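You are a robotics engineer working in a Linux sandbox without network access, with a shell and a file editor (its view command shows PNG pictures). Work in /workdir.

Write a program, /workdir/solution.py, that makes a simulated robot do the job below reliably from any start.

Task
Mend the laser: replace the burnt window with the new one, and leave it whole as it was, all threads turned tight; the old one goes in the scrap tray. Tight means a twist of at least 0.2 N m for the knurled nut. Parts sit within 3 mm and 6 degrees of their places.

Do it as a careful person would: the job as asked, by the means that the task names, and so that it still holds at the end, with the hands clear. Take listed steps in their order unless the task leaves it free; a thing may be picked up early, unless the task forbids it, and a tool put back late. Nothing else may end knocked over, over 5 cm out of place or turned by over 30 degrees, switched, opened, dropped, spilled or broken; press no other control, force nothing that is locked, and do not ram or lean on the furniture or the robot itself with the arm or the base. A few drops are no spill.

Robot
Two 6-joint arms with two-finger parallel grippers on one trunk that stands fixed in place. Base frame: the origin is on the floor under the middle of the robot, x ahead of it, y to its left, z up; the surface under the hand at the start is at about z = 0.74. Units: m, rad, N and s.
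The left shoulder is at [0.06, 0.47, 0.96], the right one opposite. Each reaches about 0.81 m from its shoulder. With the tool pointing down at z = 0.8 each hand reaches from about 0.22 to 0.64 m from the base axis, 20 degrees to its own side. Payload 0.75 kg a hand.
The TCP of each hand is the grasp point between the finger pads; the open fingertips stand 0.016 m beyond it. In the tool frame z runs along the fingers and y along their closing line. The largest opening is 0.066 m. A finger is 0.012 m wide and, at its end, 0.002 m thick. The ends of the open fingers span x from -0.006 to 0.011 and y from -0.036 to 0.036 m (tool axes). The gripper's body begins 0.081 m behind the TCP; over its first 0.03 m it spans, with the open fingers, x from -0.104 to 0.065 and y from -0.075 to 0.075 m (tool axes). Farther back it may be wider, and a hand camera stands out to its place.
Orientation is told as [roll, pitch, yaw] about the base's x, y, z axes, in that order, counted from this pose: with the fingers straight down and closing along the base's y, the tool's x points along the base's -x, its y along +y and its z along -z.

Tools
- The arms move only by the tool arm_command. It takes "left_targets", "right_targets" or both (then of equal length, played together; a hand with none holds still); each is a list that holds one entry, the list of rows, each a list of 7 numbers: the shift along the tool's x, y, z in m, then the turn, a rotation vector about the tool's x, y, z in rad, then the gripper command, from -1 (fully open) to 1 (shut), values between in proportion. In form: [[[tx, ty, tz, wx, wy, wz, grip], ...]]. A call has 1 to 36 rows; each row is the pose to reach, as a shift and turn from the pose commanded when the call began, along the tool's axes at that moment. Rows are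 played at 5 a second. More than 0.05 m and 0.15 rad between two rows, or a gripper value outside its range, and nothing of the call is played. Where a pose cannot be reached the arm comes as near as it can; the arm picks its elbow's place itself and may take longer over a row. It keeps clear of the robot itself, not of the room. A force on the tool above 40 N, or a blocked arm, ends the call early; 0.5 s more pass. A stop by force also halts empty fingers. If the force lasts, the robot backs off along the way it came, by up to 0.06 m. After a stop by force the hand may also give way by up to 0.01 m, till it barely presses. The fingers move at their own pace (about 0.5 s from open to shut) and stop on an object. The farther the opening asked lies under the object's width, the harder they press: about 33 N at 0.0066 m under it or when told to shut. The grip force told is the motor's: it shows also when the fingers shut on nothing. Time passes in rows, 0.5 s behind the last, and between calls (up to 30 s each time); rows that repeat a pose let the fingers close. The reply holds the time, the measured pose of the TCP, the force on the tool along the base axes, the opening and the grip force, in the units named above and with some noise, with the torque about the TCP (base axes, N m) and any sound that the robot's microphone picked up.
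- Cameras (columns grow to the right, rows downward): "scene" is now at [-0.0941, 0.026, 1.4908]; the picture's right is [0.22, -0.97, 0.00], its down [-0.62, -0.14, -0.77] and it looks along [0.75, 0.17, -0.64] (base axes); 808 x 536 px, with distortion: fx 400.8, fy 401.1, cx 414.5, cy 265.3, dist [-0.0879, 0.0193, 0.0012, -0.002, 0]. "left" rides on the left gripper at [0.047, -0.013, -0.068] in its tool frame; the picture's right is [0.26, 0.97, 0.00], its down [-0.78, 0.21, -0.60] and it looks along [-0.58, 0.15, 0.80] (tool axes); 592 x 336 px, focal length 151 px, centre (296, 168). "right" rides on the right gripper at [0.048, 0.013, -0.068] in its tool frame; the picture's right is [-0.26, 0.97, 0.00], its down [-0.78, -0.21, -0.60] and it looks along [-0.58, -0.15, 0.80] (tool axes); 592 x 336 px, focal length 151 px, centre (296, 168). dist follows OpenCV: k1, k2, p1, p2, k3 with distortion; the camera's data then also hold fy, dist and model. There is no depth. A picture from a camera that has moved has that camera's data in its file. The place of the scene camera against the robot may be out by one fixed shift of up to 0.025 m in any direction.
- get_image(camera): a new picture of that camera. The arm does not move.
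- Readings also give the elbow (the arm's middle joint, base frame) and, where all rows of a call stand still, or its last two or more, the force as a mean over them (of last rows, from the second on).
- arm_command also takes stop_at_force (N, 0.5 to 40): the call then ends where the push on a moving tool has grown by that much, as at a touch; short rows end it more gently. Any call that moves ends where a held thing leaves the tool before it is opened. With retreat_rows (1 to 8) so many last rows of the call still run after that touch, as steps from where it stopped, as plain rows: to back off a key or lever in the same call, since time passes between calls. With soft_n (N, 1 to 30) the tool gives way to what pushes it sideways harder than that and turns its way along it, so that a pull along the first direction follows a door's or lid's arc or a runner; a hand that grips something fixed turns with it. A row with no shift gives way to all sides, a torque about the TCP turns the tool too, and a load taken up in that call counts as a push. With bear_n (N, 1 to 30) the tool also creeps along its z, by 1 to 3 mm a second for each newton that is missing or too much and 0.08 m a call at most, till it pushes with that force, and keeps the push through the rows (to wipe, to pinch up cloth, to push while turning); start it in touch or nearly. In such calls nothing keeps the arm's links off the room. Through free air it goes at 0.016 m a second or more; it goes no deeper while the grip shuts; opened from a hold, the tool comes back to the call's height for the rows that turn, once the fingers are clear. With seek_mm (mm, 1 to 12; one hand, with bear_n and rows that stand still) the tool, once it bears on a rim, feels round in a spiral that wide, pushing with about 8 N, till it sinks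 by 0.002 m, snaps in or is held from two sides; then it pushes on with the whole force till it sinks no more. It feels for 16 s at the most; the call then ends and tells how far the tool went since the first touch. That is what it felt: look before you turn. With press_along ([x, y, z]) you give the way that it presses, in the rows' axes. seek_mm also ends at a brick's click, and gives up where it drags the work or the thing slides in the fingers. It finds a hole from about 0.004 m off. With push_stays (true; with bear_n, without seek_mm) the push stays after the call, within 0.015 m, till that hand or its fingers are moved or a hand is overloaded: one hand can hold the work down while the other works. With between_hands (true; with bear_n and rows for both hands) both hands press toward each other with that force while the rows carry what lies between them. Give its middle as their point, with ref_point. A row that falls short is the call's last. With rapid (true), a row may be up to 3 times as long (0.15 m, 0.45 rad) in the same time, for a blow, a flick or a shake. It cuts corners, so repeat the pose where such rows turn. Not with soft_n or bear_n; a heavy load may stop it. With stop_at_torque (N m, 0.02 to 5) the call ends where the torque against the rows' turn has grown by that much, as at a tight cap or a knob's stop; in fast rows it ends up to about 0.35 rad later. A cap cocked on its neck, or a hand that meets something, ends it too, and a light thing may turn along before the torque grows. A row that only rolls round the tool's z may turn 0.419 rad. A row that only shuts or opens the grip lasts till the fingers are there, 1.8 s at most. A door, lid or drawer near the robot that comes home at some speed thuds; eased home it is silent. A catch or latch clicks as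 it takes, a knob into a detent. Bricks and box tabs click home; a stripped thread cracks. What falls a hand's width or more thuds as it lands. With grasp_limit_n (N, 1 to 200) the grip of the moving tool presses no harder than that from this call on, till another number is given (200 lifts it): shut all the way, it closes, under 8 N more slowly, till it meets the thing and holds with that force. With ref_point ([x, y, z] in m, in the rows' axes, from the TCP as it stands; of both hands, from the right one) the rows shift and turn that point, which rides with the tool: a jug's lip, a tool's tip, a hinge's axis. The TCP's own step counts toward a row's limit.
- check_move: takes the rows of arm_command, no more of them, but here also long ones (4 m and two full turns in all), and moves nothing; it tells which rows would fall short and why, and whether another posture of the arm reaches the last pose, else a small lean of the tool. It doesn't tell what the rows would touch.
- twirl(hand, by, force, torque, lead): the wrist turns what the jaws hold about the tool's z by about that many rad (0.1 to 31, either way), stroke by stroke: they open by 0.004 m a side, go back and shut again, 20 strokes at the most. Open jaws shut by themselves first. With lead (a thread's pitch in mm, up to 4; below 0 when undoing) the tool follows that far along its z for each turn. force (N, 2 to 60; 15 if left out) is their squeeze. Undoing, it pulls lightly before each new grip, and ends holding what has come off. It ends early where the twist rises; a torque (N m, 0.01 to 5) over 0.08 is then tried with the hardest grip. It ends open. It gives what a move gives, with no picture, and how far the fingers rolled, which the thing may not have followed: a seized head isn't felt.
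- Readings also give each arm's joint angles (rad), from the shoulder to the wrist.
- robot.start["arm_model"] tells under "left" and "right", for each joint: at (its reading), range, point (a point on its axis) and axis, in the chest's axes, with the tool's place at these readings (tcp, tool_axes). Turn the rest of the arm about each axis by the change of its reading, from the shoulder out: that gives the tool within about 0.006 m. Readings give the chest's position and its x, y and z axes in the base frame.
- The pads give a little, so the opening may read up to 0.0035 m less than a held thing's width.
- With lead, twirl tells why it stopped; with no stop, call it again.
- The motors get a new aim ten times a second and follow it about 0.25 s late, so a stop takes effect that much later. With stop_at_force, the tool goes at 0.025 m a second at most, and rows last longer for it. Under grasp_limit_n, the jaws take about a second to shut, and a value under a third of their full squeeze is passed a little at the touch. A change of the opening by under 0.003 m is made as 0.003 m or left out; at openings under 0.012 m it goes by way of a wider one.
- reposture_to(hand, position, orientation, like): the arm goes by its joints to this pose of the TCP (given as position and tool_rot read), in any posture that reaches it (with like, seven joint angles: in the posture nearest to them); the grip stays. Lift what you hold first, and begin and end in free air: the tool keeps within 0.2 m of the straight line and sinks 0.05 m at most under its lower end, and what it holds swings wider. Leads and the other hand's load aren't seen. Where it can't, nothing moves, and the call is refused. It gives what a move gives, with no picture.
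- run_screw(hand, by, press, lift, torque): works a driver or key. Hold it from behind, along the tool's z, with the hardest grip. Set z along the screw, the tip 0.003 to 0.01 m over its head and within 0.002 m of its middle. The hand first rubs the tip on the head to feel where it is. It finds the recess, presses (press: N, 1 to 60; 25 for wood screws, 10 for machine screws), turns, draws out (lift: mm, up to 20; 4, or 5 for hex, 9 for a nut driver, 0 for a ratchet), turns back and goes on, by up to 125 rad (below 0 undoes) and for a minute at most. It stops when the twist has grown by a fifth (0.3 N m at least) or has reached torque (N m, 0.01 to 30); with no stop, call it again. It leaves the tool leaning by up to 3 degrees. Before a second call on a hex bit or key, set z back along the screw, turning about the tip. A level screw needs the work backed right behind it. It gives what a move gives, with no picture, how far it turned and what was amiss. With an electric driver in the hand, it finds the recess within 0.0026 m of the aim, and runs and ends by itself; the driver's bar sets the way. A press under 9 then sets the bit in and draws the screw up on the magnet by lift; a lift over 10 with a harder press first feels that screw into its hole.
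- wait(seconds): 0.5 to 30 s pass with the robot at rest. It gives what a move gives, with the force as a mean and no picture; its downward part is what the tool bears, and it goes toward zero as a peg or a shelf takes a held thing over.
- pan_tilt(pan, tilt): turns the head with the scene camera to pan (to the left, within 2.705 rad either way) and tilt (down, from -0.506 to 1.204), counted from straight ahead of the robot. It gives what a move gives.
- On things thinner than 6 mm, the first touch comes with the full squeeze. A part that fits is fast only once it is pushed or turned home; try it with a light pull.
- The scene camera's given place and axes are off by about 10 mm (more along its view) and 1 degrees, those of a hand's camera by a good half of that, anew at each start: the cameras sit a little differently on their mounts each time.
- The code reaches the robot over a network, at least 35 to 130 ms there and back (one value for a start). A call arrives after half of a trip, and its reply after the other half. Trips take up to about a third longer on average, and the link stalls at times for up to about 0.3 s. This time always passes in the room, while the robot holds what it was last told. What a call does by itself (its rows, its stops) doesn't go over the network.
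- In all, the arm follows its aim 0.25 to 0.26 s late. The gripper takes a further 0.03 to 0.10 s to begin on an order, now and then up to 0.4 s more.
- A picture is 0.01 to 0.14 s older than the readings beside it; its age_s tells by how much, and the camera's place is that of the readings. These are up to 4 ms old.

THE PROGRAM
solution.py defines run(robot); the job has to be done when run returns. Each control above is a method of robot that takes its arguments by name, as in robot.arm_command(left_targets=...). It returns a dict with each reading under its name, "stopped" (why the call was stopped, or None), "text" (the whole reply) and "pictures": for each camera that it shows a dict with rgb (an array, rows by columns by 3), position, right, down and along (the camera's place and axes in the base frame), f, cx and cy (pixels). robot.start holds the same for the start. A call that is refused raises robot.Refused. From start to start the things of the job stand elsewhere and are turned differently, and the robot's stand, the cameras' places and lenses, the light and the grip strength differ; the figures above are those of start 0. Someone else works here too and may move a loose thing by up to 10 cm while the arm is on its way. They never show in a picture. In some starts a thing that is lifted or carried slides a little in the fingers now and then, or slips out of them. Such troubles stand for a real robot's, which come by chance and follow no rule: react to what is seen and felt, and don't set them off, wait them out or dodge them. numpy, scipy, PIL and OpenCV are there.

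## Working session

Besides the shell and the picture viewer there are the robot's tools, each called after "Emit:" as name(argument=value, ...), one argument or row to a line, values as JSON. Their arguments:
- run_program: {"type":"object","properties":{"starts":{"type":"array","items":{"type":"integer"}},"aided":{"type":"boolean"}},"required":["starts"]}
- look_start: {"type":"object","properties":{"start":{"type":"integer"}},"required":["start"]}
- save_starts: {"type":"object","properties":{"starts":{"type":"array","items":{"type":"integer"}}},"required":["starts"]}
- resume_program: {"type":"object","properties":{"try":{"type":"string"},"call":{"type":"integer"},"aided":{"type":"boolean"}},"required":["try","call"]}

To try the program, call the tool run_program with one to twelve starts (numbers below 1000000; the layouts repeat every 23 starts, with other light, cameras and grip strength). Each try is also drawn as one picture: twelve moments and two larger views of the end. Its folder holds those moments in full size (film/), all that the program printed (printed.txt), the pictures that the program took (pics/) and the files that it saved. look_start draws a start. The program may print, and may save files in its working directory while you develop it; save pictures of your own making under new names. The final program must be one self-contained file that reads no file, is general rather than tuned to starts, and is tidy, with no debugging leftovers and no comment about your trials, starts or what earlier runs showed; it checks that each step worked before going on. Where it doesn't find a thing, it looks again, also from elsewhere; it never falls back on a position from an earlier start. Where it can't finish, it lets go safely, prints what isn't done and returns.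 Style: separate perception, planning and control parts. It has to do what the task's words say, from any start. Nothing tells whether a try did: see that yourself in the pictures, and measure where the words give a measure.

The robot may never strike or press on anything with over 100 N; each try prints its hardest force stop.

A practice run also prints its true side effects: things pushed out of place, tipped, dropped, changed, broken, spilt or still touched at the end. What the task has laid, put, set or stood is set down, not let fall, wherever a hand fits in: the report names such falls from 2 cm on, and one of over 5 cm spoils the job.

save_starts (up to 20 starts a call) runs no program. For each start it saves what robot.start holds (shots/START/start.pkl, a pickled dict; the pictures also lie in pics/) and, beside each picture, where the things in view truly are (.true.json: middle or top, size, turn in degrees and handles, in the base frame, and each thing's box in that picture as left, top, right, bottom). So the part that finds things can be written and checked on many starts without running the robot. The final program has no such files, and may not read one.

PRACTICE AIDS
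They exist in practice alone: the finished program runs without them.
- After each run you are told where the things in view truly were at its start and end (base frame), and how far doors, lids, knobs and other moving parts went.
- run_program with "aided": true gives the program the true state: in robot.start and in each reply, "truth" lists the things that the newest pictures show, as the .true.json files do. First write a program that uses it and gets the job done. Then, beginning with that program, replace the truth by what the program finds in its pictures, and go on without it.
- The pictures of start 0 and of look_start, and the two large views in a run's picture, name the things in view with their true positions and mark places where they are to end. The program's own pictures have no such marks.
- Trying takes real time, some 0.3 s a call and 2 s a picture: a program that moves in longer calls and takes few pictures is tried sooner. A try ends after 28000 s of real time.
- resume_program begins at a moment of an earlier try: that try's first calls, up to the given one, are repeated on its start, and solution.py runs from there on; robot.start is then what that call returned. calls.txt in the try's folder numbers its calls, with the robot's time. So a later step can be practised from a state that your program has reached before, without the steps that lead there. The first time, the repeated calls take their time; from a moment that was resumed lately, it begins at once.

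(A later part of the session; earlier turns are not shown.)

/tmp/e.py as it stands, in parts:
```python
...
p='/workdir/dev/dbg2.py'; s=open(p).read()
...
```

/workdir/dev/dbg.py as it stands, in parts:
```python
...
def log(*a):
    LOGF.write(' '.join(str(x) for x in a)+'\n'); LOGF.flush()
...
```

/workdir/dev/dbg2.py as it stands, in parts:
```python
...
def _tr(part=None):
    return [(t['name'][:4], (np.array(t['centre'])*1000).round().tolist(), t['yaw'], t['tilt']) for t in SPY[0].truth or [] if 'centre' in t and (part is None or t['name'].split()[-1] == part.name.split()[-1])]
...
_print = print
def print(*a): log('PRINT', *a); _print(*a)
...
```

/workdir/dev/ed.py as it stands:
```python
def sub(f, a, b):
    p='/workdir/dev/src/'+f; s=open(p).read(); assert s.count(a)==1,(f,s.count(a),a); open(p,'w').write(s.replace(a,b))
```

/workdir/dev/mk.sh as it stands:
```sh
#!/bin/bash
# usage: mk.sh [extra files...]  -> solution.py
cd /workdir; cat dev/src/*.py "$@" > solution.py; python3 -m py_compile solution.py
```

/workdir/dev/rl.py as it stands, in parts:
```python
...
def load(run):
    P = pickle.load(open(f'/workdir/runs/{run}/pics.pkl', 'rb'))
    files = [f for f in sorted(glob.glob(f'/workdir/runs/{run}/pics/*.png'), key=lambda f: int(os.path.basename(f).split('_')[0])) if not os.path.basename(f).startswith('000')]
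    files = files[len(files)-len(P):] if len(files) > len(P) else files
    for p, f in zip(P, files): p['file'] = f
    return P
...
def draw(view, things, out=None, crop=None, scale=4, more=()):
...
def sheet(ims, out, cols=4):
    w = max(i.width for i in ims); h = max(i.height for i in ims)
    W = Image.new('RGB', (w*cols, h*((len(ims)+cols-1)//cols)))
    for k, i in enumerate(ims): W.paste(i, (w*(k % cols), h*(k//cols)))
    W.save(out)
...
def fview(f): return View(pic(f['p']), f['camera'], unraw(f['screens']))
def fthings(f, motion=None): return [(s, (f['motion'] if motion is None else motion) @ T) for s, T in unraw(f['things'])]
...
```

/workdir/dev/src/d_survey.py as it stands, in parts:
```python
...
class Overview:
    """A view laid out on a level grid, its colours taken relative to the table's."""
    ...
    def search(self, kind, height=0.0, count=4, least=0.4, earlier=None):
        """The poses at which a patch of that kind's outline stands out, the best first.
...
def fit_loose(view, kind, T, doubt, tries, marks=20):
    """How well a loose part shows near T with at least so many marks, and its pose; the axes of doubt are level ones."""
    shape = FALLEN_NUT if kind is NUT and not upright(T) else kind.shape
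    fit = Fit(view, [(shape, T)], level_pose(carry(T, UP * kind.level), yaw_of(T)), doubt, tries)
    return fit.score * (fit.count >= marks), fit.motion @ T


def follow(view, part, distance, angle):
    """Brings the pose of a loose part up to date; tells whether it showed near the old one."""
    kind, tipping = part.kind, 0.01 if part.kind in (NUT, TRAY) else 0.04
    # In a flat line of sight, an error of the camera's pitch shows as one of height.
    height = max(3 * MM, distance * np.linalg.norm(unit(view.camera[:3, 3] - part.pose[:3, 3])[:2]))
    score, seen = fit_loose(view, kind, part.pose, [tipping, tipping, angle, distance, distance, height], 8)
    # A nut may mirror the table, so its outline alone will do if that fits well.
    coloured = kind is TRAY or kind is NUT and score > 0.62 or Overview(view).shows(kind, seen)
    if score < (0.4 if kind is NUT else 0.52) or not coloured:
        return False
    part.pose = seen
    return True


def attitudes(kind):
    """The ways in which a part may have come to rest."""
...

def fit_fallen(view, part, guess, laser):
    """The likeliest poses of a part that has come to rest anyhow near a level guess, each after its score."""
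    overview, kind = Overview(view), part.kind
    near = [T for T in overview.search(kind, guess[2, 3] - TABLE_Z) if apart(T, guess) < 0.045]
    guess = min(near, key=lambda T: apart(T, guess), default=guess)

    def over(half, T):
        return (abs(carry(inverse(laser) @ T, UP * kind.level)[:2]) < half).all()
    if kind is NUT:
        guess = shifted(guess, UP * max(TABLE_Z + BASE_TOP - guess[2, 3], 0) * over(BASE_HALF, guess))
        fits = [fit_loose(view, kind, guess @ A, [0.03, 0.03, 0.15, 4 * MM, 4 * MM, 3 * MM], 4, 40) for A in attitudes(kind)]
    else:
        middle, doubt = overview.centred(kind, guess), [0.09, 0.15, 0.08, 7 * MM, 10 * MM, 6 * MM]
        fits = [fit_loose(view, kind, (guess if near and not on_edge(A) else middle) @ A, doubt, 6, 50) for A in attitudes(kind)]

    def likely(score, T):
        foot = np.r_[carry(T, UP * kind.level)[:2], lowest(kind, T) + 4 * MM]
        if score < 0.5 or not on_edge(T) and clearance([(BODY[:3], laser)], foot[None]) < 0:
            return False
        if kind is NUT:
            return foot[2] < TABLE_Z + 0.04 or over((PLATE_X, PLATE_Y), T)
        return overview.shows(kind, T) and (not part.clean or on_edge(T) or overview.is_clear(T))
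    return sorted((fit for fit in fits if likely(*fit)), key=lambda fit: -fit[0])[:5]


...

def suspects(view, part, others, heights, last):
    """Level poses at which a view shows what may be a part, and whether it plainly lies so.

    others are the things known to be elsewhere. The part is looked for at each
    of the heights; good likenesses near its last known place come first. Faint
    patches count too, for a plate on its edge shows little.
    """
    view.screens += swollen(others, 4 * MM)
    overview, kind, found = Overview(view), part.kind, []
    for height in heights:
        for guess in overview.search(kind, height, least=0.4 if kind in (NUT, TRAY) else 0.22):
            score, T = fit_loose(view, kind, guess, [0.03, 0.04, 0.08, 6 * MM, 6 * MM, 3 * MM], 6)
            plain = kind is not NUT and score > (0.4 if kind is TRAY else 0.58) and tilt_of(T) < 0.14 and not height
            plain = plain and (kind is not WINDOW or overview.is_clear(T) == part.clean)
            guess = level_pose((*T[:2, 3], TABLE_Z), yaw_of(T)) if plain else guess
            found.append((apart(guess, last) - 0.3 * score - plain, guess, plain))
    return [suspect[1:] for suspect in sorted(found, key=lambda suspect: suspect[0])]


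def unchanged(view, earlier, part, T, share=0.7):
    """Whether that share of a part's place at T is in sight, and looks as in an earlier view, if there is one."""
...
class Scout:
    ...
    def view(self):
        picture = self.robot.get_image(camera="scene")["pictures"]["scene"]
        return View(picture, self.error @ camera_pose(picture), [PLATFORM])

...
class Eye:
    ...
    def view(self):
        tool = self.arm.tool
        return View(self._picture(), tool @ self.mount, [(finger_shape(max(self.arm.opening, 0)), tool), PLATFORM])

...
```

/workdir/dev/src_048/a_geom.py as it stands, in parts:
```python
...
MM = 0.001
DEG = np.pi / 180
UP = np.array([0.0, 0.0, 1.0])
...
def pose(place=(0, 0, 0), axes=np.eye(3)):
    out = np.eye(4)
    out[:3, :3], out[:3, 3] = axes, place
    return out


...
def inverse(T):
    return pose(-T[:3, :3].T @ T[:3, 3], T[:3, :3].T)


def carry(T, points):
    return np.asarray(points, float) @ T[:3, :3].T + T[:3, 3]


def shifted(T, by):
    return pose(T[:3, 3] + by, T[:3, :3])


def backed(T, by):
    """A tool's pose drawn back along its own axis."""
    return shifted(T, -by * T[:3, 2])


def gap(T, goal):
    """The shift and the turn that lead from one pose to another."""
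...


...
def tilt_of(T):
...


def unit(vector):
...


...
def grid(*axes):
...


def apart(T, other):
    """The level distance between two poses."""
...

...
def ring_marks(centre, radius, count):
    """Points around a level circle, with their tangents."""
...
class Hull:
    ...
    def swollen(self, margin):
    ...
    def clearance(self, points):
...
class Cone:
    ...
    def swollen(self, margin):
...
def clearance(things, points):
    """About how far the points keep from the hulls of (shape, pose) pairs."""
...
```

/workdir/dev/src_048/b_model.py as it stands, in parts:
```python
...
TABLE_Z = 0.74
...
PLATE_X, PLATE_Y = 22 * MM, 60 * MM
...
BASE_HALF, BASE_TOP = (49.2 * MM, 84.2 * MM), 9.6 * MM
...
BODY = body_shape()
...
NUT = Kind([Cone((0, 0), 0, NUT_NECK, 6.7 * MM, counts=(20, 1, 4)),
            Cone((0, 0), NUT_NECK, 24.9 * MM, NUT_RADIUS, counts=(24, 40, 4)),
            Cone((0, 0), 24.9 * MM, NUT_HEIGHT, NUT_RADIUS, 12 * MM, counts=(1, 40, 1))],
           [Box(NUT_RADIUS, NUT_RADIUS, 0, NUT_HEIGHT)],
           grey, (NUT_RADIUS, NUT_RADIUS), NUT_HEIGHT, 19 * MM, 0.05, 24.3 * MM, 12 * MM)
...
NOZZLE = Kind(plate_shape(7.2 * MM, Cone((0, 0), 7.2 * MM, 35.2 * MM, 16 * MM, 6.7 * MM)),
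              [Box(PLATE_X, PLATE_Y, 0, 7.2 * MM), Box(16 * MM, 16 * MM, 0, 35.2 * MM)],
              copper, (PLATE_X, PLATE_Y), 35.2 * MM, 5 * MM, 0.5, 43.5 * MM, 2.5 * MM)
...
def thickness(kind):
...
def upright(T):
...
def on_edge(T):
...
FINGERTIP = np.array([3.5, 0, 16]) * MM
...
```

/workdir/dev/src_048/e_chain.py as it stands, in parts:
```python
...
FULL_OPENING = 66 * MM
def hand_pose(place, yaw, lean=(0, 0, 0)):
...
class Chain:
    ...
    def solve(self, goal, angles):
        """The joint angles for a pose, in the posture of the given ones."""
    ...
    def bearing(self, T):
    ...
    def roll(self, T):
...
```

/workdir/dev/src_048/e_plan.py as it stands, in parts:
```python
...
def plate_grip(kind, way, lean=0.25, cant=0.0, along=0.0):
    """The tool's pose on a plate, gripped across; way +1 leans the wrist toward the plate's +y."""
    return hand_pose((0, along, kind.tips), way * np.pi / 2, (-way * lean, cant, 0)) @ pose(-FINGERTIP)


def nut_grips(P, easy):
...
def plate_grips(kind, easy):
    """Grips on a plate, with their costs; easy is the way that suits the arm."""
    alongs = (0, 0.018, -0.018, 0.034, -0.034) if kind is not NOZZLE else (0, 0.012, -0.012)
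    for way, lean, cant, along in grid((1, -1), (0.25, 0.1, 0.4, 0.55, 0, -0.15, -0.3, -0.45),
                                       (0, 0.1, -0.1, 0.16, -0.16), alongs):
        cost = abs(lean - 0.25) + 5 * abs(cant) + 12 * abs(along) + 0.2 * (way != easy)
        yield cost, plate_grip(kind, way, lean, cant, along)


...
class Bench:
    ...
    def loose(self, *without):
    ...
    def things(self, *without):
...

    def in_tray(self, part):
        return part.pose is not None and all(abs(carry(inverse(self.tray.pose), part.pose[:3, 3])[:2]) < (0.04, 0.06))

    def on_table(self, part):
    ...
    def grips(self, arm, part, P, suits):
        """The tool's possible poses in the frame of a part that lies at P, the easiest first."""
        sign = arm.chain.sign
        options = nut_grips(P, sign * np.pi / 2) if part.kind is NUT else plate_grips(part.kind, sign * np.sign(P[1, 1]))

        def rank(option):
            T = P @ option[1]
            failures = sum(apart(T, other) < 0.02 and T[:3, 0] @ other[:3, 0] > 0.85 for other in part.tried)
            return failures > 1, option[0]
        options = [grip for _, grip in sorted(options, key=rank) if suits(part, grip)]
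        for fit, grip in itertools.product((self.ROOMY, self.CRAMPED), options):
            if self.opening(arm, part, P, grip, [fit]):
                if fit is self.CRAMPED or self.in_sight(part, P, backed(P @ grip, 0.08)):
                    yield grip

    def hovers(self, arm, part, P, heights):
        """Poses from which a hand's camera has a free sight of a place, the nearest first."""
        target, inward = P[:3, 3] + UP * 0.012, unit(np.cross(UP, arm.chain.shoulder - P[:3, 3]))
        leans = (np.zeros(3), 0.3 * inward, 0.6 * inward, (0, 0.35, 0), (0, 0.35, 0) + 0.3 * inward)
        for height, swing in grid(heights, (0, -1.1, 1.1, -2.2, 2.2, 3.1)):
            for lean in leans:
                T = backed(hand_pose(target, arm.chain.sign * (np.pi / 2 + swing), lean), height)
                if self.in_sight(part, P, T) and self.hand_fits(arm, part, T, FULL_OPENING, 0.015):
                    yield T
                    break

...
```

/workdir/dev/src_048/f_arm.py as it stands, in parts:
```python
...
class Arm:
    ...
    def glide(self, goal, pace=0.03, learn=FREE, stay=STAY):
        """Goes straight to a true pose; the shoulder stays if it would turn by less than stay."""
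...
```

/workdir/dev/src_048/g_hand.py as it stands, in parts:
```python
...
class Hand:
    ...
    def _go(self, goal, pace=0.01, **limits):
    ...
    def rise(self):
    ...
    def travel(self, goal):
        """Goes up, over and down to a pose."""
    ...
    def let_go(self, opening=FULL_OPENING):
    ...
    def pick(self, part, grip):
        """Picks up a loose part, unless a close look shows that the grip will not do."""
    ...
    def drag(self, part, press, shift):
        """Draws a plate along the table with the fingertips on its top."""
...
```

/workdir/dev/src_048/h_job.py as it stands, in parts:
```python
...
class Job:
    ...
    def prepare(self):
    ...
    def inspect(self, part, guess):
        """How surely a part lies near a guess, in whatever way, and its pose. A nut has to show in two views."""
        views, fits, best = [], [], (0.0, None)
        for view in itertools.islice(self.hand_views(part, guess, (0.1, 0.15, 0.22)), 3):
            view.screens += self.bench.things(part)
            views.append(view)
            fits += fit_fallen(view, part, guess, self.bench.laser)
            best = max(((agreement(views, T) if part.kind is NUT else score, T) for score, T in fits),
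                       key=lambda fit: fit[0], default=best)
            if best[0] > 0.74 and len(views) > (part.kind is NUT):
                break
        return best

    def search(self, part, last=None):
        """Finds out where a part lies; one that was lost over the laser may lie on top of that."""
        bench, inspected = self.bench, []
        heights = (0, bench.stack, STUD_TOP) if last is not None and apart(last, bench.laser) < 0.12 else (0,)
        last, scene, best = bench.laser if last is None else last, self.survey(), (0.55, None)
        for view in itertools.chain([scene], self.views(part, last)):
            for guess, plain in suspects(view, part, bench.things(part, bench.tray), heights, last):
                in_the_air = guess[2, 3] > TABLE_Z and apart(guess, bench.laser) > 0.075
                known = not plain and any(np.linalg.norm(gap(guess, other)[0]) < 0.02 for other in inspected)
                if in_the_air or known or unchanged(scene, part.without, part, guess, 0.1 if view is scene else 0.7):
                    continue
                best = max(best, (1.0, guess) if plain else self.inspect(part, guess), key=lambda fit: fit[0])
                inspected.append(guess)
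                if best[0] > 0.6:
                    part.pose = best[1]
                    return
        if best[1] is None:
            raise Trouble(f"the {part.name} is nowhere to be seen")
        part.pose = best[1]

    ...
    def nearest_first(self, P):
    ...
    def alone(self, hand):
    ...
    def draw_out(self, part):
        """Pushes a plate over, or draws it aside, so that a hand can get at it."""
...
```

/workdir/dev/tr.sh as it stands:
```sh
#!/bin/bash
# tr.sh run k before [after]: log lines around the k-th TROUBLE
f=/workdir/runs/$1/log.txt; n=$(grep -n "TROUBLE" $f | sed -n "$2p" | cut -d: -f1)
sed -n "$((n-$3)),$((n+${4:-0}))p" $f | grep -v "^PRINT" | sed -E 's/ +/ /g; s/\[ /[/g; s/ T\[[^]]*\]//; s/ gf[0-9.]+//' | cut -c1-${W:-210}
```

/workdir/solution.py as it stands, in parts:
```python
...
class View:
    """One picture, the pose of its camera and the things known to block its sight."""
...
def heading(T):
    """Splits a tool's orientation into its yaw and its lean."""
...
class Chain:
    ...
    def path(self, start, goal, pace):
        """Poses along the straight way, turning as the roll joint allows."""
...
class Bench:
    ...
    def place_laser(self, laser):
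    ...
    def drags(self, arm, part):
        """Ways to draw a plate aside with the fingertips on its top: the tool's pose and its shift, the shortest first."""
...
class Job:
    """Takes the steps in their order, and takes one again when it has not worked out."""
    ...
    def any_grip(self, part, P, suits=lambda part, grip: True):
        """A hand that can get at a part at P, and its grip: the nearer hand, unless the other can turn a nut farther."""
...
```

```bash
cd /workdir; cat > /tmp/e3.py <<'EOF'
exec(open('/workdir/dev/ed.py').read())
sub('d_survey.py','''def fit_fallen(view, part, guess, laser):
    """The likeliest poses of a part that has come to rest anyhow near a level guess, each after its score."""
    overview, kind = Overview(view), part.kind
    near = [T for T in overview.search(kind, guess[2, 3] - TABLE_Z) if apart(T, guess) < 0.045]
    guess = min(near, key=lambda T: apart(T, guess), default=guess)

    def over(half, T):
        return (abs(carry(inverse(laser) @ T, UP * kind.level)[:2]) < half).all()
    if kind is NUT:
        guess = shifted(guess, UP * max(TABLE_Z + BASE_TOP - guess[2, 3], 0) * over(BASE_HALF, guess))
        fits = [fit_loose(view, kind, guess @ A, [0.03, 0.03, 0.15, 4 * MM, 4 * MM, 3 * MM], 4, 40) for A in attitudes(kind)]
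    else:
''','''def lies_over(point, half, T):
    """Whether a point is over the oblong with that half outline about a pose."""
    return (abs(carry(inverse(T), point)[:2]) < half).all()


def fit_fallen(view, part, guess, laser, flats):
    """The likeliest poses of a part that has come to rest anyhow near a level guess, each after its score.

    A nut may lie on one of the flats, each given by half its outline, its height and its pose.
    """
    overview, kind = Overview(view), part.kind
    near = [T for T in overview.search(kind, guess[2, 3] - TABLE_Z) if apart(T, guess) < 0.045]
    guess = min(near, key=lambda T: apart(T, guess), default=guess)
    if kind is NUT:
        grounds = {max([guess[2, 3]] + [TABLE_Z + top for half, top, T in flats if lies_over(point, half, T)])
                   for point in ring_marks(guess[:3, 3], 8 * MM, 6)[0]}
        fits = [fit_loose(view, kind, pose((*guess[:2, 3], ground)) @ A, [0.03, 0.03, 0.15, 4 * MM, 4 * MM, 3 * MM], 4, 40)
                for ground in grounds for A in attitudes(kind)]
    else:
''')
sub('d_survey.py','''        if score < 0.5 or not on_edge(T) and clearance([(BODY[:3], laser)], foot[None]) < 0:
            return False
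        if kind is NUT:
            return foot[2] < TABLE_Z + 0.04 or over((PLATE_X, PLATE_Y), T)
''','''        if score < (0.4 if kind is NUT else 0.5) or not on_edge(T) and clearance([(BODY[:3], laser)], foot[None]) < 0:
            return False
        if kind is NUT:
            return foot[2] < TABLE_Z + 0.04 or lies_over(foot, (PLATE_X, PLATE_Y), laser)
''')
sub('d_survey.py','''def suspects(view, part, others, heights, last):
    """Level poses at which a view shows what may be a part, and whether it plainly lies so.

    others are the things known to be elsewhere. The part is looked for at each
    of the heights; good likenesses near its last known place come first. Faint
    patches count too, for a plate on its edge shows little.
    """
    view.screens += swollen(others, 4 * MM)
    overview, kind, found = Overview(view), part.kind, []
''','''def suspects(view, earlier, part, others, heights, last):
    """Level poses at which a view shows what may be a part, each with the trust it earns: 1 where it plainly lies so.

    others are the things known to be elsewhere. What has a nut's size and is new
    since an earlier view comes first, then good likenesses near the last known
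    place, at any of the heights. Faint ones count too: a plate on its edge shows little.
    """
    view.screens += swollen(others, 4 * MM)
    overview, kind, found = Overview(view), part.kind, []
    fresh = overview.search(kind, least=0.45, earlier=Overview(earlier)) if earlier and kind is NUT else []
''')
sub('d_survey.py','''guess, plain))
    return [suspect[1:] for suspect in sorted(found, key=lambda suspect: suspect[0])]''','''guess, float(plain)))
    return [(guess, 0.15) for guess in fresh] + [suspect[1:] for suspect in sorted(found, key=lambda suspect: suspect[0])]''')
sub('h_job.py','''fit_fallen(view, part, guess, self.bench.laser)''','''fit_fallen(view, part, guess, self.bench.laser, self.bench.flats(part))''')
sub('h_job.py','''            for guess, plain in suspects(view, part, bench.things(part, bench.tray), heights, last):
                in_the_air = guess[2, 3] > TABLE_Z and apart(guess, bench.laser) > 0.075
                known = not plain and any(np.linalg.norm(gap(guess, other)[0]) < 0.02 for other in inspected)
                if in_the_air or known or unchanged(scene, part.without, part, guess, 0.1 if view is scene else 0.7):
                    continue
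                best = max(best, (1.0, guess) if plain else self.inspect(part, guess), key=lambda fit: fit[0])
                inspected.append(guess)
''','''            earlier = part.without if view is scene else None
            for guess, trust in suspects(view, earlier, part, bench.things(part, bench.tray), heights, last):
                in_the_air = guess[2, 3] > TABLE_Z and apart(guess, bench.laser) > 0.075
                known = trust < 1 and any(np.linalg.norm(gap(guess, other)[0]) < 0.02 for other in inspected)
                if in_the_air or known or unchanged(scene, part.without, part, guess, 0.1 if view is scene else 0.7):
                    continue
                score, seen = self.inspect(part, guess) if trust < 1 else (0.0, guess)
                best = max(best, (score + trust, seen), key=lambda fit: fit[0])
                inspected.append(guess)
''')
sub('e_plan.py','''    def in_tray(self, part):
        return part.pose is not None and all(abs(carry(inverse(self.tray.pose), part.pose[:3, 3])[:2]) < (0.04, 0.06))
''','''    def flats(self, part):
        """What a part may come to lie on: half the outline, the height and the pose of each."""
        plates = [plate for plate in self.loose(part, self.tray, *self.nuts) if upright(plate.pose)]
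        return [(BASE_HALF, BASE_TOP, self.laser)] + [(p.kind.half, thickness(p.kind), p.pose) for p in plates]

    def in_tray(self, part):
        return part.pose is not None and lies_over(part.pose[:3, 3], (0.04, 0.06), self.tray.pose)
''')
sub('e_plan.py','''        leans = (np.zeros(3), 0.3 * inward, 0.6 * inward, (0, 0.35, 0), (0, 0.35, 0) + 0.3 * inward)
''','''        off_platform, off_wall = np.array([(0, 0.35, 0), (np.copysign(0.35, P[1, 3]), 0, 0)])
        leans = (np.zeros(3), 0.3 * inward, 0.6 * inward, off_platform, off_platform + 0.3 * inward, off_wall)
''')
# grips
sub('e_plan.py','''    """The tool's pose on a plate, gripped across; way +1 leans the wrist toward the plate's +y."""
    return hand_pose((0, along, kind.tips), way * np.pi / 2, (-way * lean, cant, 0)) @ pose(-FINGERTIP)
''','''    """The tool's pose on a plate, gripped across; way +1 leans the wrist toward the plate's +y."""
    tips = max(kind.tips, 2.5 * MM + abs(cant) * FULL_OPENING / 2)
    return hand_pose((0, along, tips), way * np.pi / 2, (-way * lean, cant, 0)) @ pose(-FINGERTIP)
''')
sub('e_plan.py','''    alongs = (0, 0.018, -0.018, 0.034, -0.034) if kind is not NOZZLE else (0, 0.012, -0.012)
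    for way, lean, cant, along in grid((1, -1), (0.25, 0.1, 0.4, 0.55, 0, -0.15, -0.3, -0.45),
                                       (0, 0.1, -0.1, 0.16, -0.16), alongs):
''','''    alongs, cants = ((0, 0.012, -0.012), [0]) if kind is NOZZLE else ((0, 0.018, -0.018, 0.034, -0.034), (0, 0.1, -0.1))
    for way, lean, cant, along in grid((1, -1), (0.25, 0.1, 0.4, 0.55, 0, -0.15, -0.3, -0.45), cants, alongs):
''')
sub('e_plan.py','''        def rank(option):
            T = P @ option[1]
            failures = sum(apart(T, other) < 0.02 and T[:3, 0] @ other[:3, 0] > 0.85 for other in part.tried)
            return failures > 1, option[0]
        options = [grip for _, grip in sorted(options, key=rank) if suits(part, grip)]
''','''        def failures(T):
            return sum(apart(T, other) < 0.02 and T[:3, 0] @ other[:3, 0] > 0.85 for other in part.tried)
        options = [grip for _, grip in sorted(options, key=lambda option: option[0])
                   if suits(part, grip) and failures(P @ grip) < 2]
''')
sub('e_plan.py','''that lies at P, the easiest first."""
        sign''','''that lies at P, the easiest first; none that failed twice."""
        sign''')
EOF
python3 /tmp/e3.py; grep -n "without" dev/dbg2.py | cut -c1-200
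```

```text
44:    state = dict(without=[p.without and job.steps[0][2] is p and cv2.imencode('.jpg', p.without.rgb, [cv2.IMWRITE_JPEG_QUALITY, 93])[1].tobytes() for p in b.parts], failed=failed, loads=[(h.load an
56:    for p, w in zip(b.parts, s.get('without', ())):
57:        if w: p.without = View(dict(rgb=cv2.imdecode(np.frombuffer(w, np.uint8), 1), f=1, cx=0, cy=0), np.eye(4))
```

```bash
cd /workdir; python3 - <<'EOF'
s=open('/workdir/dev/dbg2.py').read()
s=s.replace("if w: p.without = View(dict(rgb=cv2.imdecode(np.frombuffer(w, np.uint8), 1), f=1, cx=0, cy=0), np.eye(4))","if w: v = job.scout.view(); p.without = View(dict(rgb=cv2.imdecode(np.frombuffer(w, np.uint8), 1), f=v.focal[0], fy=v.focal[1], cx=v.centre[0]+.5, cy=v.centre[1]+.5, dist=v.warp), v.camera)")
open('/workdir/dev/dbg2.py','w').write(s)
EOF
dev/mk.sh; cat > dev/t_state.py <<'EOF'
import sys; sys.path.insert(0,'/workdir')
from solution import *
import pickle, time, zlib, base64
np.set_printoptions(precision=3, suppress=True, linewidth=200)
class R: start=pickle.load(open('/workdir/shots/0/start.pkl','rb'))
def job(path):
    d={}; exec(open(path).read(),d); st=pickle.loads(zlib.decompress(base64.b64decode(d['STATE'])))
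    j=Job(R); b=j.bench; b.place_laser(st['laser']); b.bare=np.unpackbits(st['bare'])[:190*420].reshape(190,420).astype(bool)
    for p,v in zip(b.parts,st['parts']): p.pose,p.seated,p.half_turns=v
    for h,(m,d) in zip(j.hands,st['hands']): h.eye.mount=m; h.arm.twist,h.arm.offset=d['twist'],d['offset']
    return j,b
EOF
cat > /tmp/t.py <<'EOF'
exec(open('/workdir/dev/t_state.py').read())
j,b=job('/workdir/runs/048_start329/state06_423.py'); p=b.new
print(p.pose[:3,3], j.any_grip(p,p.pose))
for h in j.hands:
    for press,shift in itertools.islice(b.drags(h.arm,p),6): print(h.arm.side,shift,heading(press),bool(j.any_grip(p,shifted(p.pose,0.7*shift))))
EOF
python3 /tmp/t.py
```

```text
[0.246 0.014 0.739] (<solution.Hand object at 0x7f63bb533390>, array([[ 0.012,  0.995, -0.099,  0.002],
       [ 0.969,  0.012,  0.247, -0.007],
       [ 0.247, -0.099, -0.964,  0.02 ],
       [ 0.   ,  0.   ,  0.   ,  1.   ]]))
left [0.034 0.021 0.   ] (np.float64(-3.118352829126575), array([-0.026,  0.545,  0.   ])) True
left [0.019 0.035 0.   ] (np.float64(0.024555298216017093), array([-0.021,  0.345,  0.   ])) True
left [-0.001  0.04   0.   ] (np.float64(0.024555298216017093), array([-0.021,  0.345,  0.   ])) True
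left [-0.021  0.034  0.   ] (np.float64(0.024555298216017093), array([-0.021,  0.345,  0.   ])) False
left [-0.019 -0.035  0.   ] (np.float64(0.024555298216017093), array([-0.021,  0.345,  0.   ])) False
left [ 0.001 -0.04   0.   ] (np.float64(0.024555298216017093), array([-0.021,  0.345,  0.   ])) True
right [0.034 0.021 0.   ] (np.float64(0.026452148783168424), array([-0.014,  0.045,  0.   ])) True
right [0.019 0.035 0.   ] (np.float64(0.026452148783168424), array([-0.014,  0.045,  0.   ])) True
right [-0.001  0.04   0.   ] (np.float64(0.026452148783168424), array([-0.014,  0.045,  0.   ])) True
right [-0.021  0.034  0.   ] (np.float64(0.024555298216017093), array([-0.021,  0.345,  0.   ])) False
right [-0.019 -0.035  0.   ] (np.float64(0.024555298216017093), array([-0.021,  0.345,  0.   ])) False
right [ 0.001 -0.04   0.   ] (np.float64(0.026452148783168424), array([-0.014,  0.045,  0.   ])) True
```

```bash
cd /workdir; cat > dev/dbg5.py <<'EOF'
# practice only: exercises drag and topple on the new window
def MAIN(job):
    job.prepare(); b = job.bench; p = b.new; rng = np.random.default_rng()
    def say(tag): 
        job.scout.view(); _print(tag, _tr(p)[0] if _tr(p) else None); log('--', tag, _tr(p))
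    for k in range(2):
        say('before drag')
        hand = job.nearest_first(p.pose)[0]
        ways = list(itertools.islice(b.drags(hand.arm, p), 14))
        press, shift = ways[rng.integers(len(ways))]
        _print('shift', shift * 1000, 'lean', heading(press)[1])
        try: job.alone(hand).drag(p, press, shift)
        except Trouble as e: _print('TROUBLE', e); hand.let_go(); hand.rise()
        job.search(p, p.pose)
    say('after drag')
    for k in range(2):
        hand = job.hands[1]; g = next(b.grips(hand.arm, p, p.pose, b.suits_laser), None)
        if g is None: break
        try:
            job.alone(hand).pick(p, g)
            if not hand.load: continue
            p.without = job.scout.view()
            d = unit(np.array([0.44, 0.17, 0])); yaw = np.arctan2(d[1], d[0]) - np.pi / 2
            hand.travel(hand_pose((0.5, -0.3, 0.95), yaw))
            T = hand_pose((0.52, -0.3, 0.95), yaw, -1.4 * np.cross(UP, d))
            hand.arm.glide(T); hand._go(shifted(T, -UP * 0.135), near=5 * MM, height=4 * MM)
            hand.let_go(0.05); hand.arm.glide(backed(hand.arm.aimed, 0.04)); hand.arm.glide(T)
            hand.arm.glide(hand_pose((0.45, -0.3, 0.95), yaw)); p.pose = pose((0.53, -0.3, TABLE_Z))
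            say('dropped')
            job.search(p, p.pose); _print('seen tilt', round(tilt_of(p.pose) / DEG))
            if on_edge(p.pose):
                job.draw_out(p); say('toppled'); job.search(p, p.pose)
        except Trouble as e: _print('TROUBLE', e); hand.let_go(); hand.rise(); job.search(p, p.pose)
EOF
dev/mk.sh dev/dbg.py dev/dbg2.py dev/dbg5.py
```

```text
(no output)
```

Emit:
run_program(
  starts=[323,325,327,330,331,334],
  aided=true,
)

```text
start 323: the program ran to its end; ended at 288 s after 126 calls; force stops 0; side effects: none; picture: runs/049_start323/film.png
truly, at the start (base frame, m): new window middle [0.503, -0.221, 0.75], turned -97.0 degrees; air jet block middle [0.443, 0.01, 0.84], turned -90.0 degrees; copper nozzle middle [0.443, 0.01, 0.865], turned -90.0 degrees; knurled nut middle [0.443, 0.058, 0.868], turned -90.0 degrees; knurled nut middle [0.443, -0.038, 0.868], turned -90.0 degrees; burnt window middle [0.443, 0.01, 0.826], turned -90.0 degrees; scrap tray top [0.448, 0.28, 0.744], turned -90.0 degrees; clean pad middle [0.451, -0.198, 0.742], turned -79.0 degrees; scrap tray middle [0.448, 0.28, 0.755], turned -90.0 degrees
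truly, at the end (base frame, m): new window middle [0.711, -0.33, 0.746], turned -71.0 degrees; air jet block middle [0.443, 0.01, 0.84], turned -90.0 degrees; copper nozzle middle [0.443, 0.01, 0.865], turned -90.0 degrees; knurled nut middle [0.443, 0.058, 0.868], turned -90.0 degrees; knurled nut middle [0.443, -0.038, 0.868], turned -90.0 degrees; burnt window middle [0.443, 0.01, 0.826], turned -90.0 degrees; scrap tray top [0.448, 0.28, 0.744], turned -90.0 degrees; clean pad middle [0.451, -0.197, 0.742], turned -78.0 degrees; scrap tray middle [0.448, 0.28, 0.755], turned -90.0 degrees; black end lug middle [0.513, -0.795, 0.747], turned -2.0 degrees
before drag ('new ', [503.0, -221.0, 750.0], -97.0, 4)
shift [69.6 -7.1  0. ] lean [ 0. -0.  0.]
TROUBLE the new window is not where it was
before drag ('new ', [503.0, -221.0, 750.0], -97.0, 4)
shift [ 4.1 39.8  0. ] lean [ 0. -0.  0.]
after drag ('new ', [509.0, -184.0, 749.0], -94.0, 4)
TROUBLE the right arm did not get through
CRASH                     ~~~~~~~~~~^^^^^^^^^^^
  File "solution.py", line 2370, in g
    try: r = f(self, *a, **k)
             ~^^^^^^^^^^^^^^^
  File "solution.py", line 2138, in search
    raise Trouble(f"the {part.name} is nowhere to be seen")
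<run_path>.Trouble: the new window is nowhere to be seen

start 325: the program ran to its end; ended at 263 s after 111 calls; force stops 0; side effects: head pad was pushed out of place; picture: runs/049_start325/film.png
truly, at the start (base frame, m): new window middle [0.496, -0.105, 0.746], turned 8.0 degrees; air jet block middle [0.443, 0.01, 0.84], turned -90.0 degrees; copper nozzle middle [0.443, 0.01, 0.865], turned -90.0 degrees; knurled nut middle [0.443, 0.058, 0.868], turned -90.0 degrees; knurled nut middle [0.443, -0.038, 0.868], turned -90.0 degrees; burnt window middle [0.443, 0.01, 0.826], turned -90.0 degrees; scrap tray top [0.448, 0.28, 0.744], turned -90.0 degrees; scrap tray middle [0.448, 0.28, 0.755], turned -90.0 degrees; clean pad middle [0.428, -0.24, 0.742], turned -90.0 degrees
truly, at the end (base frame, m): new window middle [0.672, -0.341, 0.746], turned 123.0 degrees; air jet block middle [0.443, 0.01, 0.84], turned -90.0 degrees; copper nozzle middle [0.443, 0.01, 0.865], turned -90.0 degrees; knurled nut middle [0.443, 0.058, 0.868], turned -90.0 degrees; knurled nut middle [0.443, -0.038, 0.868], turned -90.0 degrees; burnt window middle [0.443, 0.01, 0.826], turned -90.0 degrees; scrap tray top [0.448, 0.28, 0.744], turned -90.0 degrees; clean pad middle [0.418, -0.314, 0.742], turned -112.0 degrees; scrap tray middle [0.448, 0.28, 0.755], turned -90.0 degrees; leaflet middle [0.748, 0.054, 0.873], turned -77.0 degrees
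before drag ('new ', [496.0, -105.0, 746.0], 8.0, 0)
shift [ 14.3 -99.    0. ] lean [ 0.3  0.  -0. ]
before drag ('new ', [497.0, -175.0, 746.0], 41.0, 0)
shift [  8.  -39.2   0. ] lean [ 0. -0.  0.]
after drag ('new ', [500.0, -196.0, 746.0], 50.0, 0)
TROUBLE the right arm did not get through

start 327: the program ran to its end; ended at 344 s after 164 calls; force stops 0; side effects: none; picture: runs/049_start327/film.png
truly, at the start (base frame, m): new window middle [0.42, -0.211, 0.75], turned -36.0 degrees; air jet block middle [0.493, 0.11, 0.84], turned -90.0 degrees; copper nozzle middle [0.493, 0.11, 0.865], turned -90.0 degrees; knurled nut middle [0.493, 0.158, 0.868], turned -90.0 degrees; knurled nut middle [0.493, 0.062, 0.868], turned -90.0 degrees; burnt window middle [0.493, 0.11, 0.826], turned -90.0 degrees; scrap tray top [0.498, 0.38, 0.744], turned -90.0 degrees; clean pad middle [0.47, -0.188, 0.742], turned -123.0 degrees
truly, at the end (base frame, m): new window middle [0.711, -0.261, 0.746], turned -173.0 degrees; air jet block middle [0.493, 0.11, 0.84], turned -90.0 degrees; copper nozzle middle [0.493, 0.11, 0.865], turned -90.0 degrees; knurled nut middle [0.493, 0.158, 0.868], turned -90.0 degrees; knurled nut middle [0.493, 0.062, 0.868], turned -90.0 degrees; burnt window middle [0.493, 0.11, 0.826], turned -90.0 degrees; scrap tray top [0.498, 0.38, 0.744], turned -90.0 degrees; clean pad middle [0.466, -0.19, 0.742], turned -123.0 degrees; scrap tray middle [0.498, 0.38, 0.755], turned -90.0 degrees; black end lug middle [0.563, -0.695, 0.747], turned -2.0 degrees; small battery cell middle [0.571, -0.778, 0.805], turned -90.0 degrees
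before drag ('new ', [420.0, -211.0, 750.0], -36.0, 0)
shift [-23.3 -32.5   0. ] lean [ 0. -0.  0.]
before drag ('new ', [399.0, -238.0, 749.0], -41.0, 8)
shift [-37.7 -13.4   0. ] lean [ 0. -0.  0.]
after drag ('new ', [373.0, -248.0, 746.0], -45.0, 0)
TROUBLE the right arm did not get through
TROUBLE the right arm did not get through
CRASH                     ~~~~~~~~~~^^^^^^^^^^^
  File "solution.py", line 2370, in g
    try: r = f(self, *a, **k)
             ~^^^^^^^^^^^^^^^
  File "solution.py", line 2138, in search
    raise Trouble(f"the {part.name} is nowhere to be seen")
<run_path>.Trouble: the new window is nowhere to be seen

start 330: the program ran to its end; ended at 320 s after 141 calls; force stops 0; side effects: none; picture: runs/049_start330/film.png
truly, at the start (base frame, m): new window middle [0.517, -0.035, 0.746], turned 161.0 degrees; air jet block middle [0.443, 0.11, 0.84], turned -90.0 degrees; copper nozzle middle [0.443, 0.11, 0.865], turned -90.0 degrees; knurled nut middle [0.443, 0.158, 0.868], turned -90.0 degrees; knurled nut middle [0.443, 0.062, 0.868], turned -90.0 degrees; burnt window middle [0.443, 0.11, 0.826], turned -90.0 degrees; scrap tray top [0.448, 0.38, 0.744], turned -90.0 degrees; clean pad middle [0.428, -0.14, 0.742], turned -90.0 degrees; scrap tray middle [0.448, 0.38, 0.755], turned -90.0 degrees
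truly, at the end (base frame, m): new window middle [0.628, -0.347, 0.746], turned -106.0 degrees; air jet block middle [0.443, 0.11, 0.84], turned -90.0 degrees; copper nozzle middle [0.443, 0.11, 0.865], turned -90.0 degrees; knurled nut middle [0.443, 0.158, 0.868], turned -90.0 degrees; knurled nut middle [0.443, 0.062, 0.868], turned -90.0 degrees; burnt window middle [0.443, 0.11, 0.826], turned -90.0 degrees; scrap tray top [0.448, 0.38, 0.744], turned -90.0 degrees; scrap tray middle [0.448, 0.38, 0.755], turned -90.0 degrees; clean pad middle [0.416, -0.156, 0.742], turned -85.0 degrees
before drag ('new ', [517.0, -35.0, 746.0], 161.0, 0)
shift [-13.3 -37.7   0. ] lean [ 0.3 -0.1  0. ]
before drag ('new ', [508.0, -58.0, 746.0], 156.0, 0)
shift [-69.6  -7.3   0. ] lean [ 0.3 -0.1  0. ]
after drag ('new ', [466.0, -58.0, 746.0], 150.0, 0)
TROUBLE the right arm did not get through
TROUBLE the right arm did not get through

start 331: the program ran to its end; ended at 345 s after 157 calls; force stops 0; side effects: none; picture: runs/049_start331/film.png
truly, at the start (base frame, m): new window middle [0.34, -0.082, 0.746], turned -77.0 degrees; air jet block middle [0.443, 0.01, 0.84], turned -90.0 degrees; copper nozzle middle [0.443, 0.01, 0.865], turned -90.0 degrees; knurled nut middle [0.443, 0.058, 0.868], turned -90.0 degrees; knurled nut middle [0.443, -0.038, 0.868], turned -90.0 degrees; burnt window middle [0.443, 0.01, 0.826], turned -90.0 degrees; scrap tray top [0.448, 0.28, 0.744], turned -90.0 degrees; scrap tray middle [0.448, 0.28, 0.755], turned -90.0 degrees; clean pad middle [0.428, -0.24, 0.742], turned -90.0 degrees; leaflet middle [0.652, -0.024, 0.873], turned -96.0 degrees
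truly, at the end (base frame, m): 
before drag ('new ', [340.0, -82.0, 746.0], -77.0, 0)
shift [-26.8  29.7   0. ] lean [ 0. -0.  0.]
before drag ('new ', [323.0, -58.0, 746.0], -78.0, 0)
shift [ 26.5 -30.    0. ] lean [ 0. -0.  0.]
after drag ('new ', [344.0, -77.0, 746.0], -76.0, 0)
dropped ('new ', [513.0, -333.0, 746.0], -169.0, 180)
seen tilt 7
TROUBLE it slipped out of the fingers

start 334: the program ran to its end; ended at 343 s after 152 calls; force stops 0; side effects: none; picture: runs/049_start334/film.png
truly, at the start (base frame, m): new window middle [0.542, -0.178, 0.75], turned -111.0 degrees; air jet block middle [0.443, 0.01, 0.84], turned -90.0 degrees; copper nozzle middle [0.443, 0.01, 0.865], turned -90.0 degrees; knurled nut middle [0.443, 0.058, 0.868], turned -90.0 degrees; knurled nut middle [0.443, -0.038, 0.868], turned -90.0 degrees; burnt window middle [0.443, 0.01, 0.826], turned -90.0 degrees; scrap tray top [0.448, 0.28, 0.744], turned -90.0 degrees; clean pad middle [0.533, -0.239, 0.742], turned -77.0 degrees; scrap tray middle [0.448, 0.28, 0.755], turned -90.0 degrees
truly, at the end (base frame, m): new window middle [0.641, -0.265, 0.746], turned 136.0 degrees; air jet block middle [0.443, 0.01, 0.84], turned -90.0 degrees; copper nozzle middle [0.443, 0.01, 0.865], turned -90.0 degrees; knurled nut middle [0.443, 0.058, 0.868], turned -90.0 degrees; knurled nut middle [0.443, -0.038, 0.868], turned -90.0 degrees; burnt window middle [0.443, 0.01, 0.826], turned -90.0 degrees; scrap tray top [0.448, 0.28, 0.744], turned -90.0 degrees; clean pad middle [0.531, -0.237, 0.742], turned -78.0 degrees; leaflet middle [0.765, 0.056, 0.873], turned -90.0 degrees; scrap tray middle [0.448, 0.28, 0.755], turned -90.0 degrees
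before drag ('new ', [542.0, -178.0, 750.0], -111.0, 0)
shift [39.7  4.9  0. ] lean [-0.1 -0.3  0. ]
before drag ('new ', [574.0, -170.0, 749.0], -103.0, 3)
shift [-11.4  38.3   0. ] lean [-0.1 -0.3  0. ]
after drag ('new ', [564.0, -135.0, 749.0], -108.0, 3)
TROUBLE the right arm did not get through
TROUBLE the right arm did not get through
```

```bash
cd /workdir; dev/tr.sh 049_start323 1 8; cat > /tmp/v.py <<'EOF'
exec(open('/workdir/dev/rl.py').read())
ims=[]
for s in (323,325,330):
    F=fits(f'049_start{s}')
    fs=[f for f in F if f['name']=='WINDOW' and f['p']['cam']!='scene'][:2]
    for f in fs:
        im=draw(fview(f),fthings(f),scale=1); ImageDraw.Draw(im).text((3,3),f"{s} {f['n']} {f['score']:.2f}",fill=(255,255,0)); ims.append(im)
sheet(ims,'/tmp/a.png',2)
EOF
python3 /tmp/v.py
```

```text
#53 t124 arm r 11r [-4.2 -1.4 92.7] g-0.88 p[505. -218.3 850. ] r[0.6 1.8 173.8] F[1. 0.4 0.4] w62.1 
#54 image right
 fit 0.66 143 [-0.1 3.9 -0. ] [-6.1 -2.1 -1.6]
 found [503. -221.9 738.4] [0.1 3.9 -5.9] [('new ', [503.0, -221.0, 750.0], -97.0, 4), ('burn', [443.0, 10.0, 826.0], -90.0, 0)]
#55 t127 arm r 12r [-1. 1.5 48.9] g-0.88 p[501.8 -219.6 799.4] r[0.7 -1.9 174.4] F[-8.5 -4.4 -0.9] w62.1 
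 settle True 0 [-0.2 -0.9 -0.2] [-0.1 0.2 -0.4] st 0.516
#56 image right
 fit 0.50 130 [-0.1 4.3 0.2] [-0.4 1. 0.4]
!! TROUBLE in _find: the new window is not where it was
```

View /tmp/a.png

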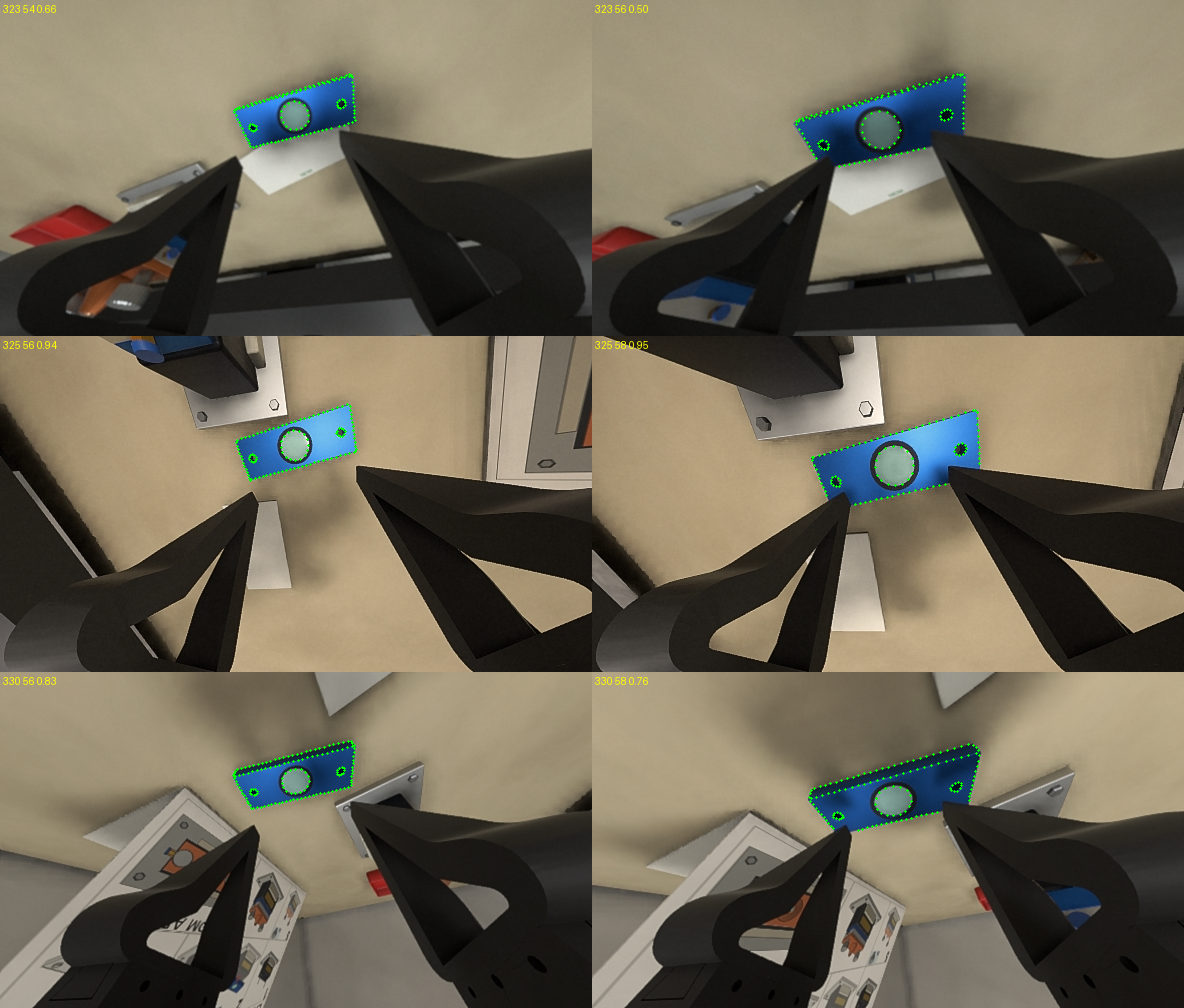

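```bash
cd /workdir; sed -i 's/score < (0.4 if kind is NUT else 0.52) or not coloured/score < (0.4 if kind is NUT else 0.46) or not coloured/' dev/src/d_survey.py; cat > dev/dbg5.py <<'EOF'
# practice only: exercises topple on the new window
def MAIN(job):
    job.prepare(); b = job.bench; p = b.new; rng = np.random.default_rng()
    def say(tag): 
        job.scout.view(); _print(tag, _tr(p)[0] if _tr(p) else None); log('--', tag, _tr(p))
    for k in range(4):
        hand = job.hands[1]; g = next(b.grips(hand.arm, p, p.pose, b.suits_laser), None)
        if g is None: break
        try:
            job.alone(hand).pick(p, g)
            if not hand.load: continue
            p.without = job.scout.view()
            d = np.array([0.6, 0.8, 0]); yaw = np.arctan2(d[1], d[0]) - np.pi / 2
            at = (0.56, -0.3, 0.93)
            hand.travel(hand_pose(at, yaw))
            T = hand_pose(at, yaw, -rng.uniform(1.25, 1.45) * np.cross(UP, d))
            hand.arm.glide(T); hand._go(shifted(T, -UP * 0.125), near=5 * MM, height=4 * MM)
            hand.let_go(0.066); hand.arm.glide(backed(hand.arm.aimed, 0.03), 0.03); hand.arm.glide(T)
            hand.arm.glide(hand_pose((0.48, -0.3, 0.95), yaw)); p.pose = pose((0.56, -0.3, TABLE_Z))
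            say('dropped')
            job.search(p, p.pose); _print('seen tilt', round(tilt_of(p.pose) / DEG))
            if on_edge(p.pose):
                job.draw_out(p); say('toppled'); job.search(p, p.pose); return
        except Trouble as e: _print('TROUBLE', e); hand.let_go(); hand.rise(); job.search(p, p.pose)
EOF
dev/mk.sh; python3 - <<'EOF'
exec(open('/workdir/dev/t_state.py').read())
j,b=job('/workdir/runs/048_start329/state06_423.py'); c=j.hands[1].arm.chain
for at,ang in (((0.56,-0.3,0.805),53),((0.5,-0.3,0.805),90),((0.5,-0.25,0.805),90),((0.45,-0.25,0.805),100),((0.5,-0.3,0.805),110),((0.56,-0.3,0.805),75)):
    d=np.array([np.cos(ang*DEG),np.sin(ang*DEG),0]); yaw=ang*DEG-np.pi/2
    a=np.array([c.bearing(hand_pose(at,yaw)),0.6,1.2,0,1.3,c.roll(hand_pose(at,yaw))])
    for l in np.linspace(0,1.45,15): a=c.solve(hand_pose(at,yaw,-l*np.cross(UP,d)),a)
    print(at,ang,a,np.minimum(a-c.range[:,0],c.range[:,1]-a).min())
print(c.range)
EOF
```

```text
(0.56, -0.3, 0.805) 53 [ 0.03   0.873  1.882  2.17   1.218 -1.253] 0.34834427847501104
(0.5, -0.3, 0.805) 90 [-0.064  0.963  1.612  1.451  1.504 -1.005] 0.25824235186002253
(0.5, -0.25, 0.805) 90 [ 0.049  0.963  1.614  1.547  1.443 -1.002] 0.2589102358677856
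(0.45, -0.25, 0.805) 100 [ 0.058  0.937  1.687  1.409  1.524 -1.057] 0.2849856958401822
(0.5, -0.3, 0.805) 110 [-0.032  1.11   1.241  1.211  1.75  -0.837] 0.11194271352319896
(0.56, -0.3, 0.805) 75 [-0.048  0.979  1.571  1.68   1.352 -0.979] 0.24322511741852593
[[-3.054  3.054]
 [-1.815  1.222]
 [ 0.035  3.107]
 [-3.054  3.054]
 [-1.833  2.199]
 [-3.054  3.054]]
```

```bash
cd /workdir; sed -i 's/d = np.array(\[0.6, 0.8, 0\])/d = np.array([0.17, 0.985, 0])/; s/at = (0.56, -0.3, 0.93)/at = (0.47, -0.28, 0.93)/; s/pose((0.56, -0.3, TABLE_Z))/pose((0.47, -0.28, TABLE_Z))/' dev/dbg5.py; dev/mk.sh dev/dbg.py dev/dbg2.py dev/dbg5.py
```

```text
(no output)
```

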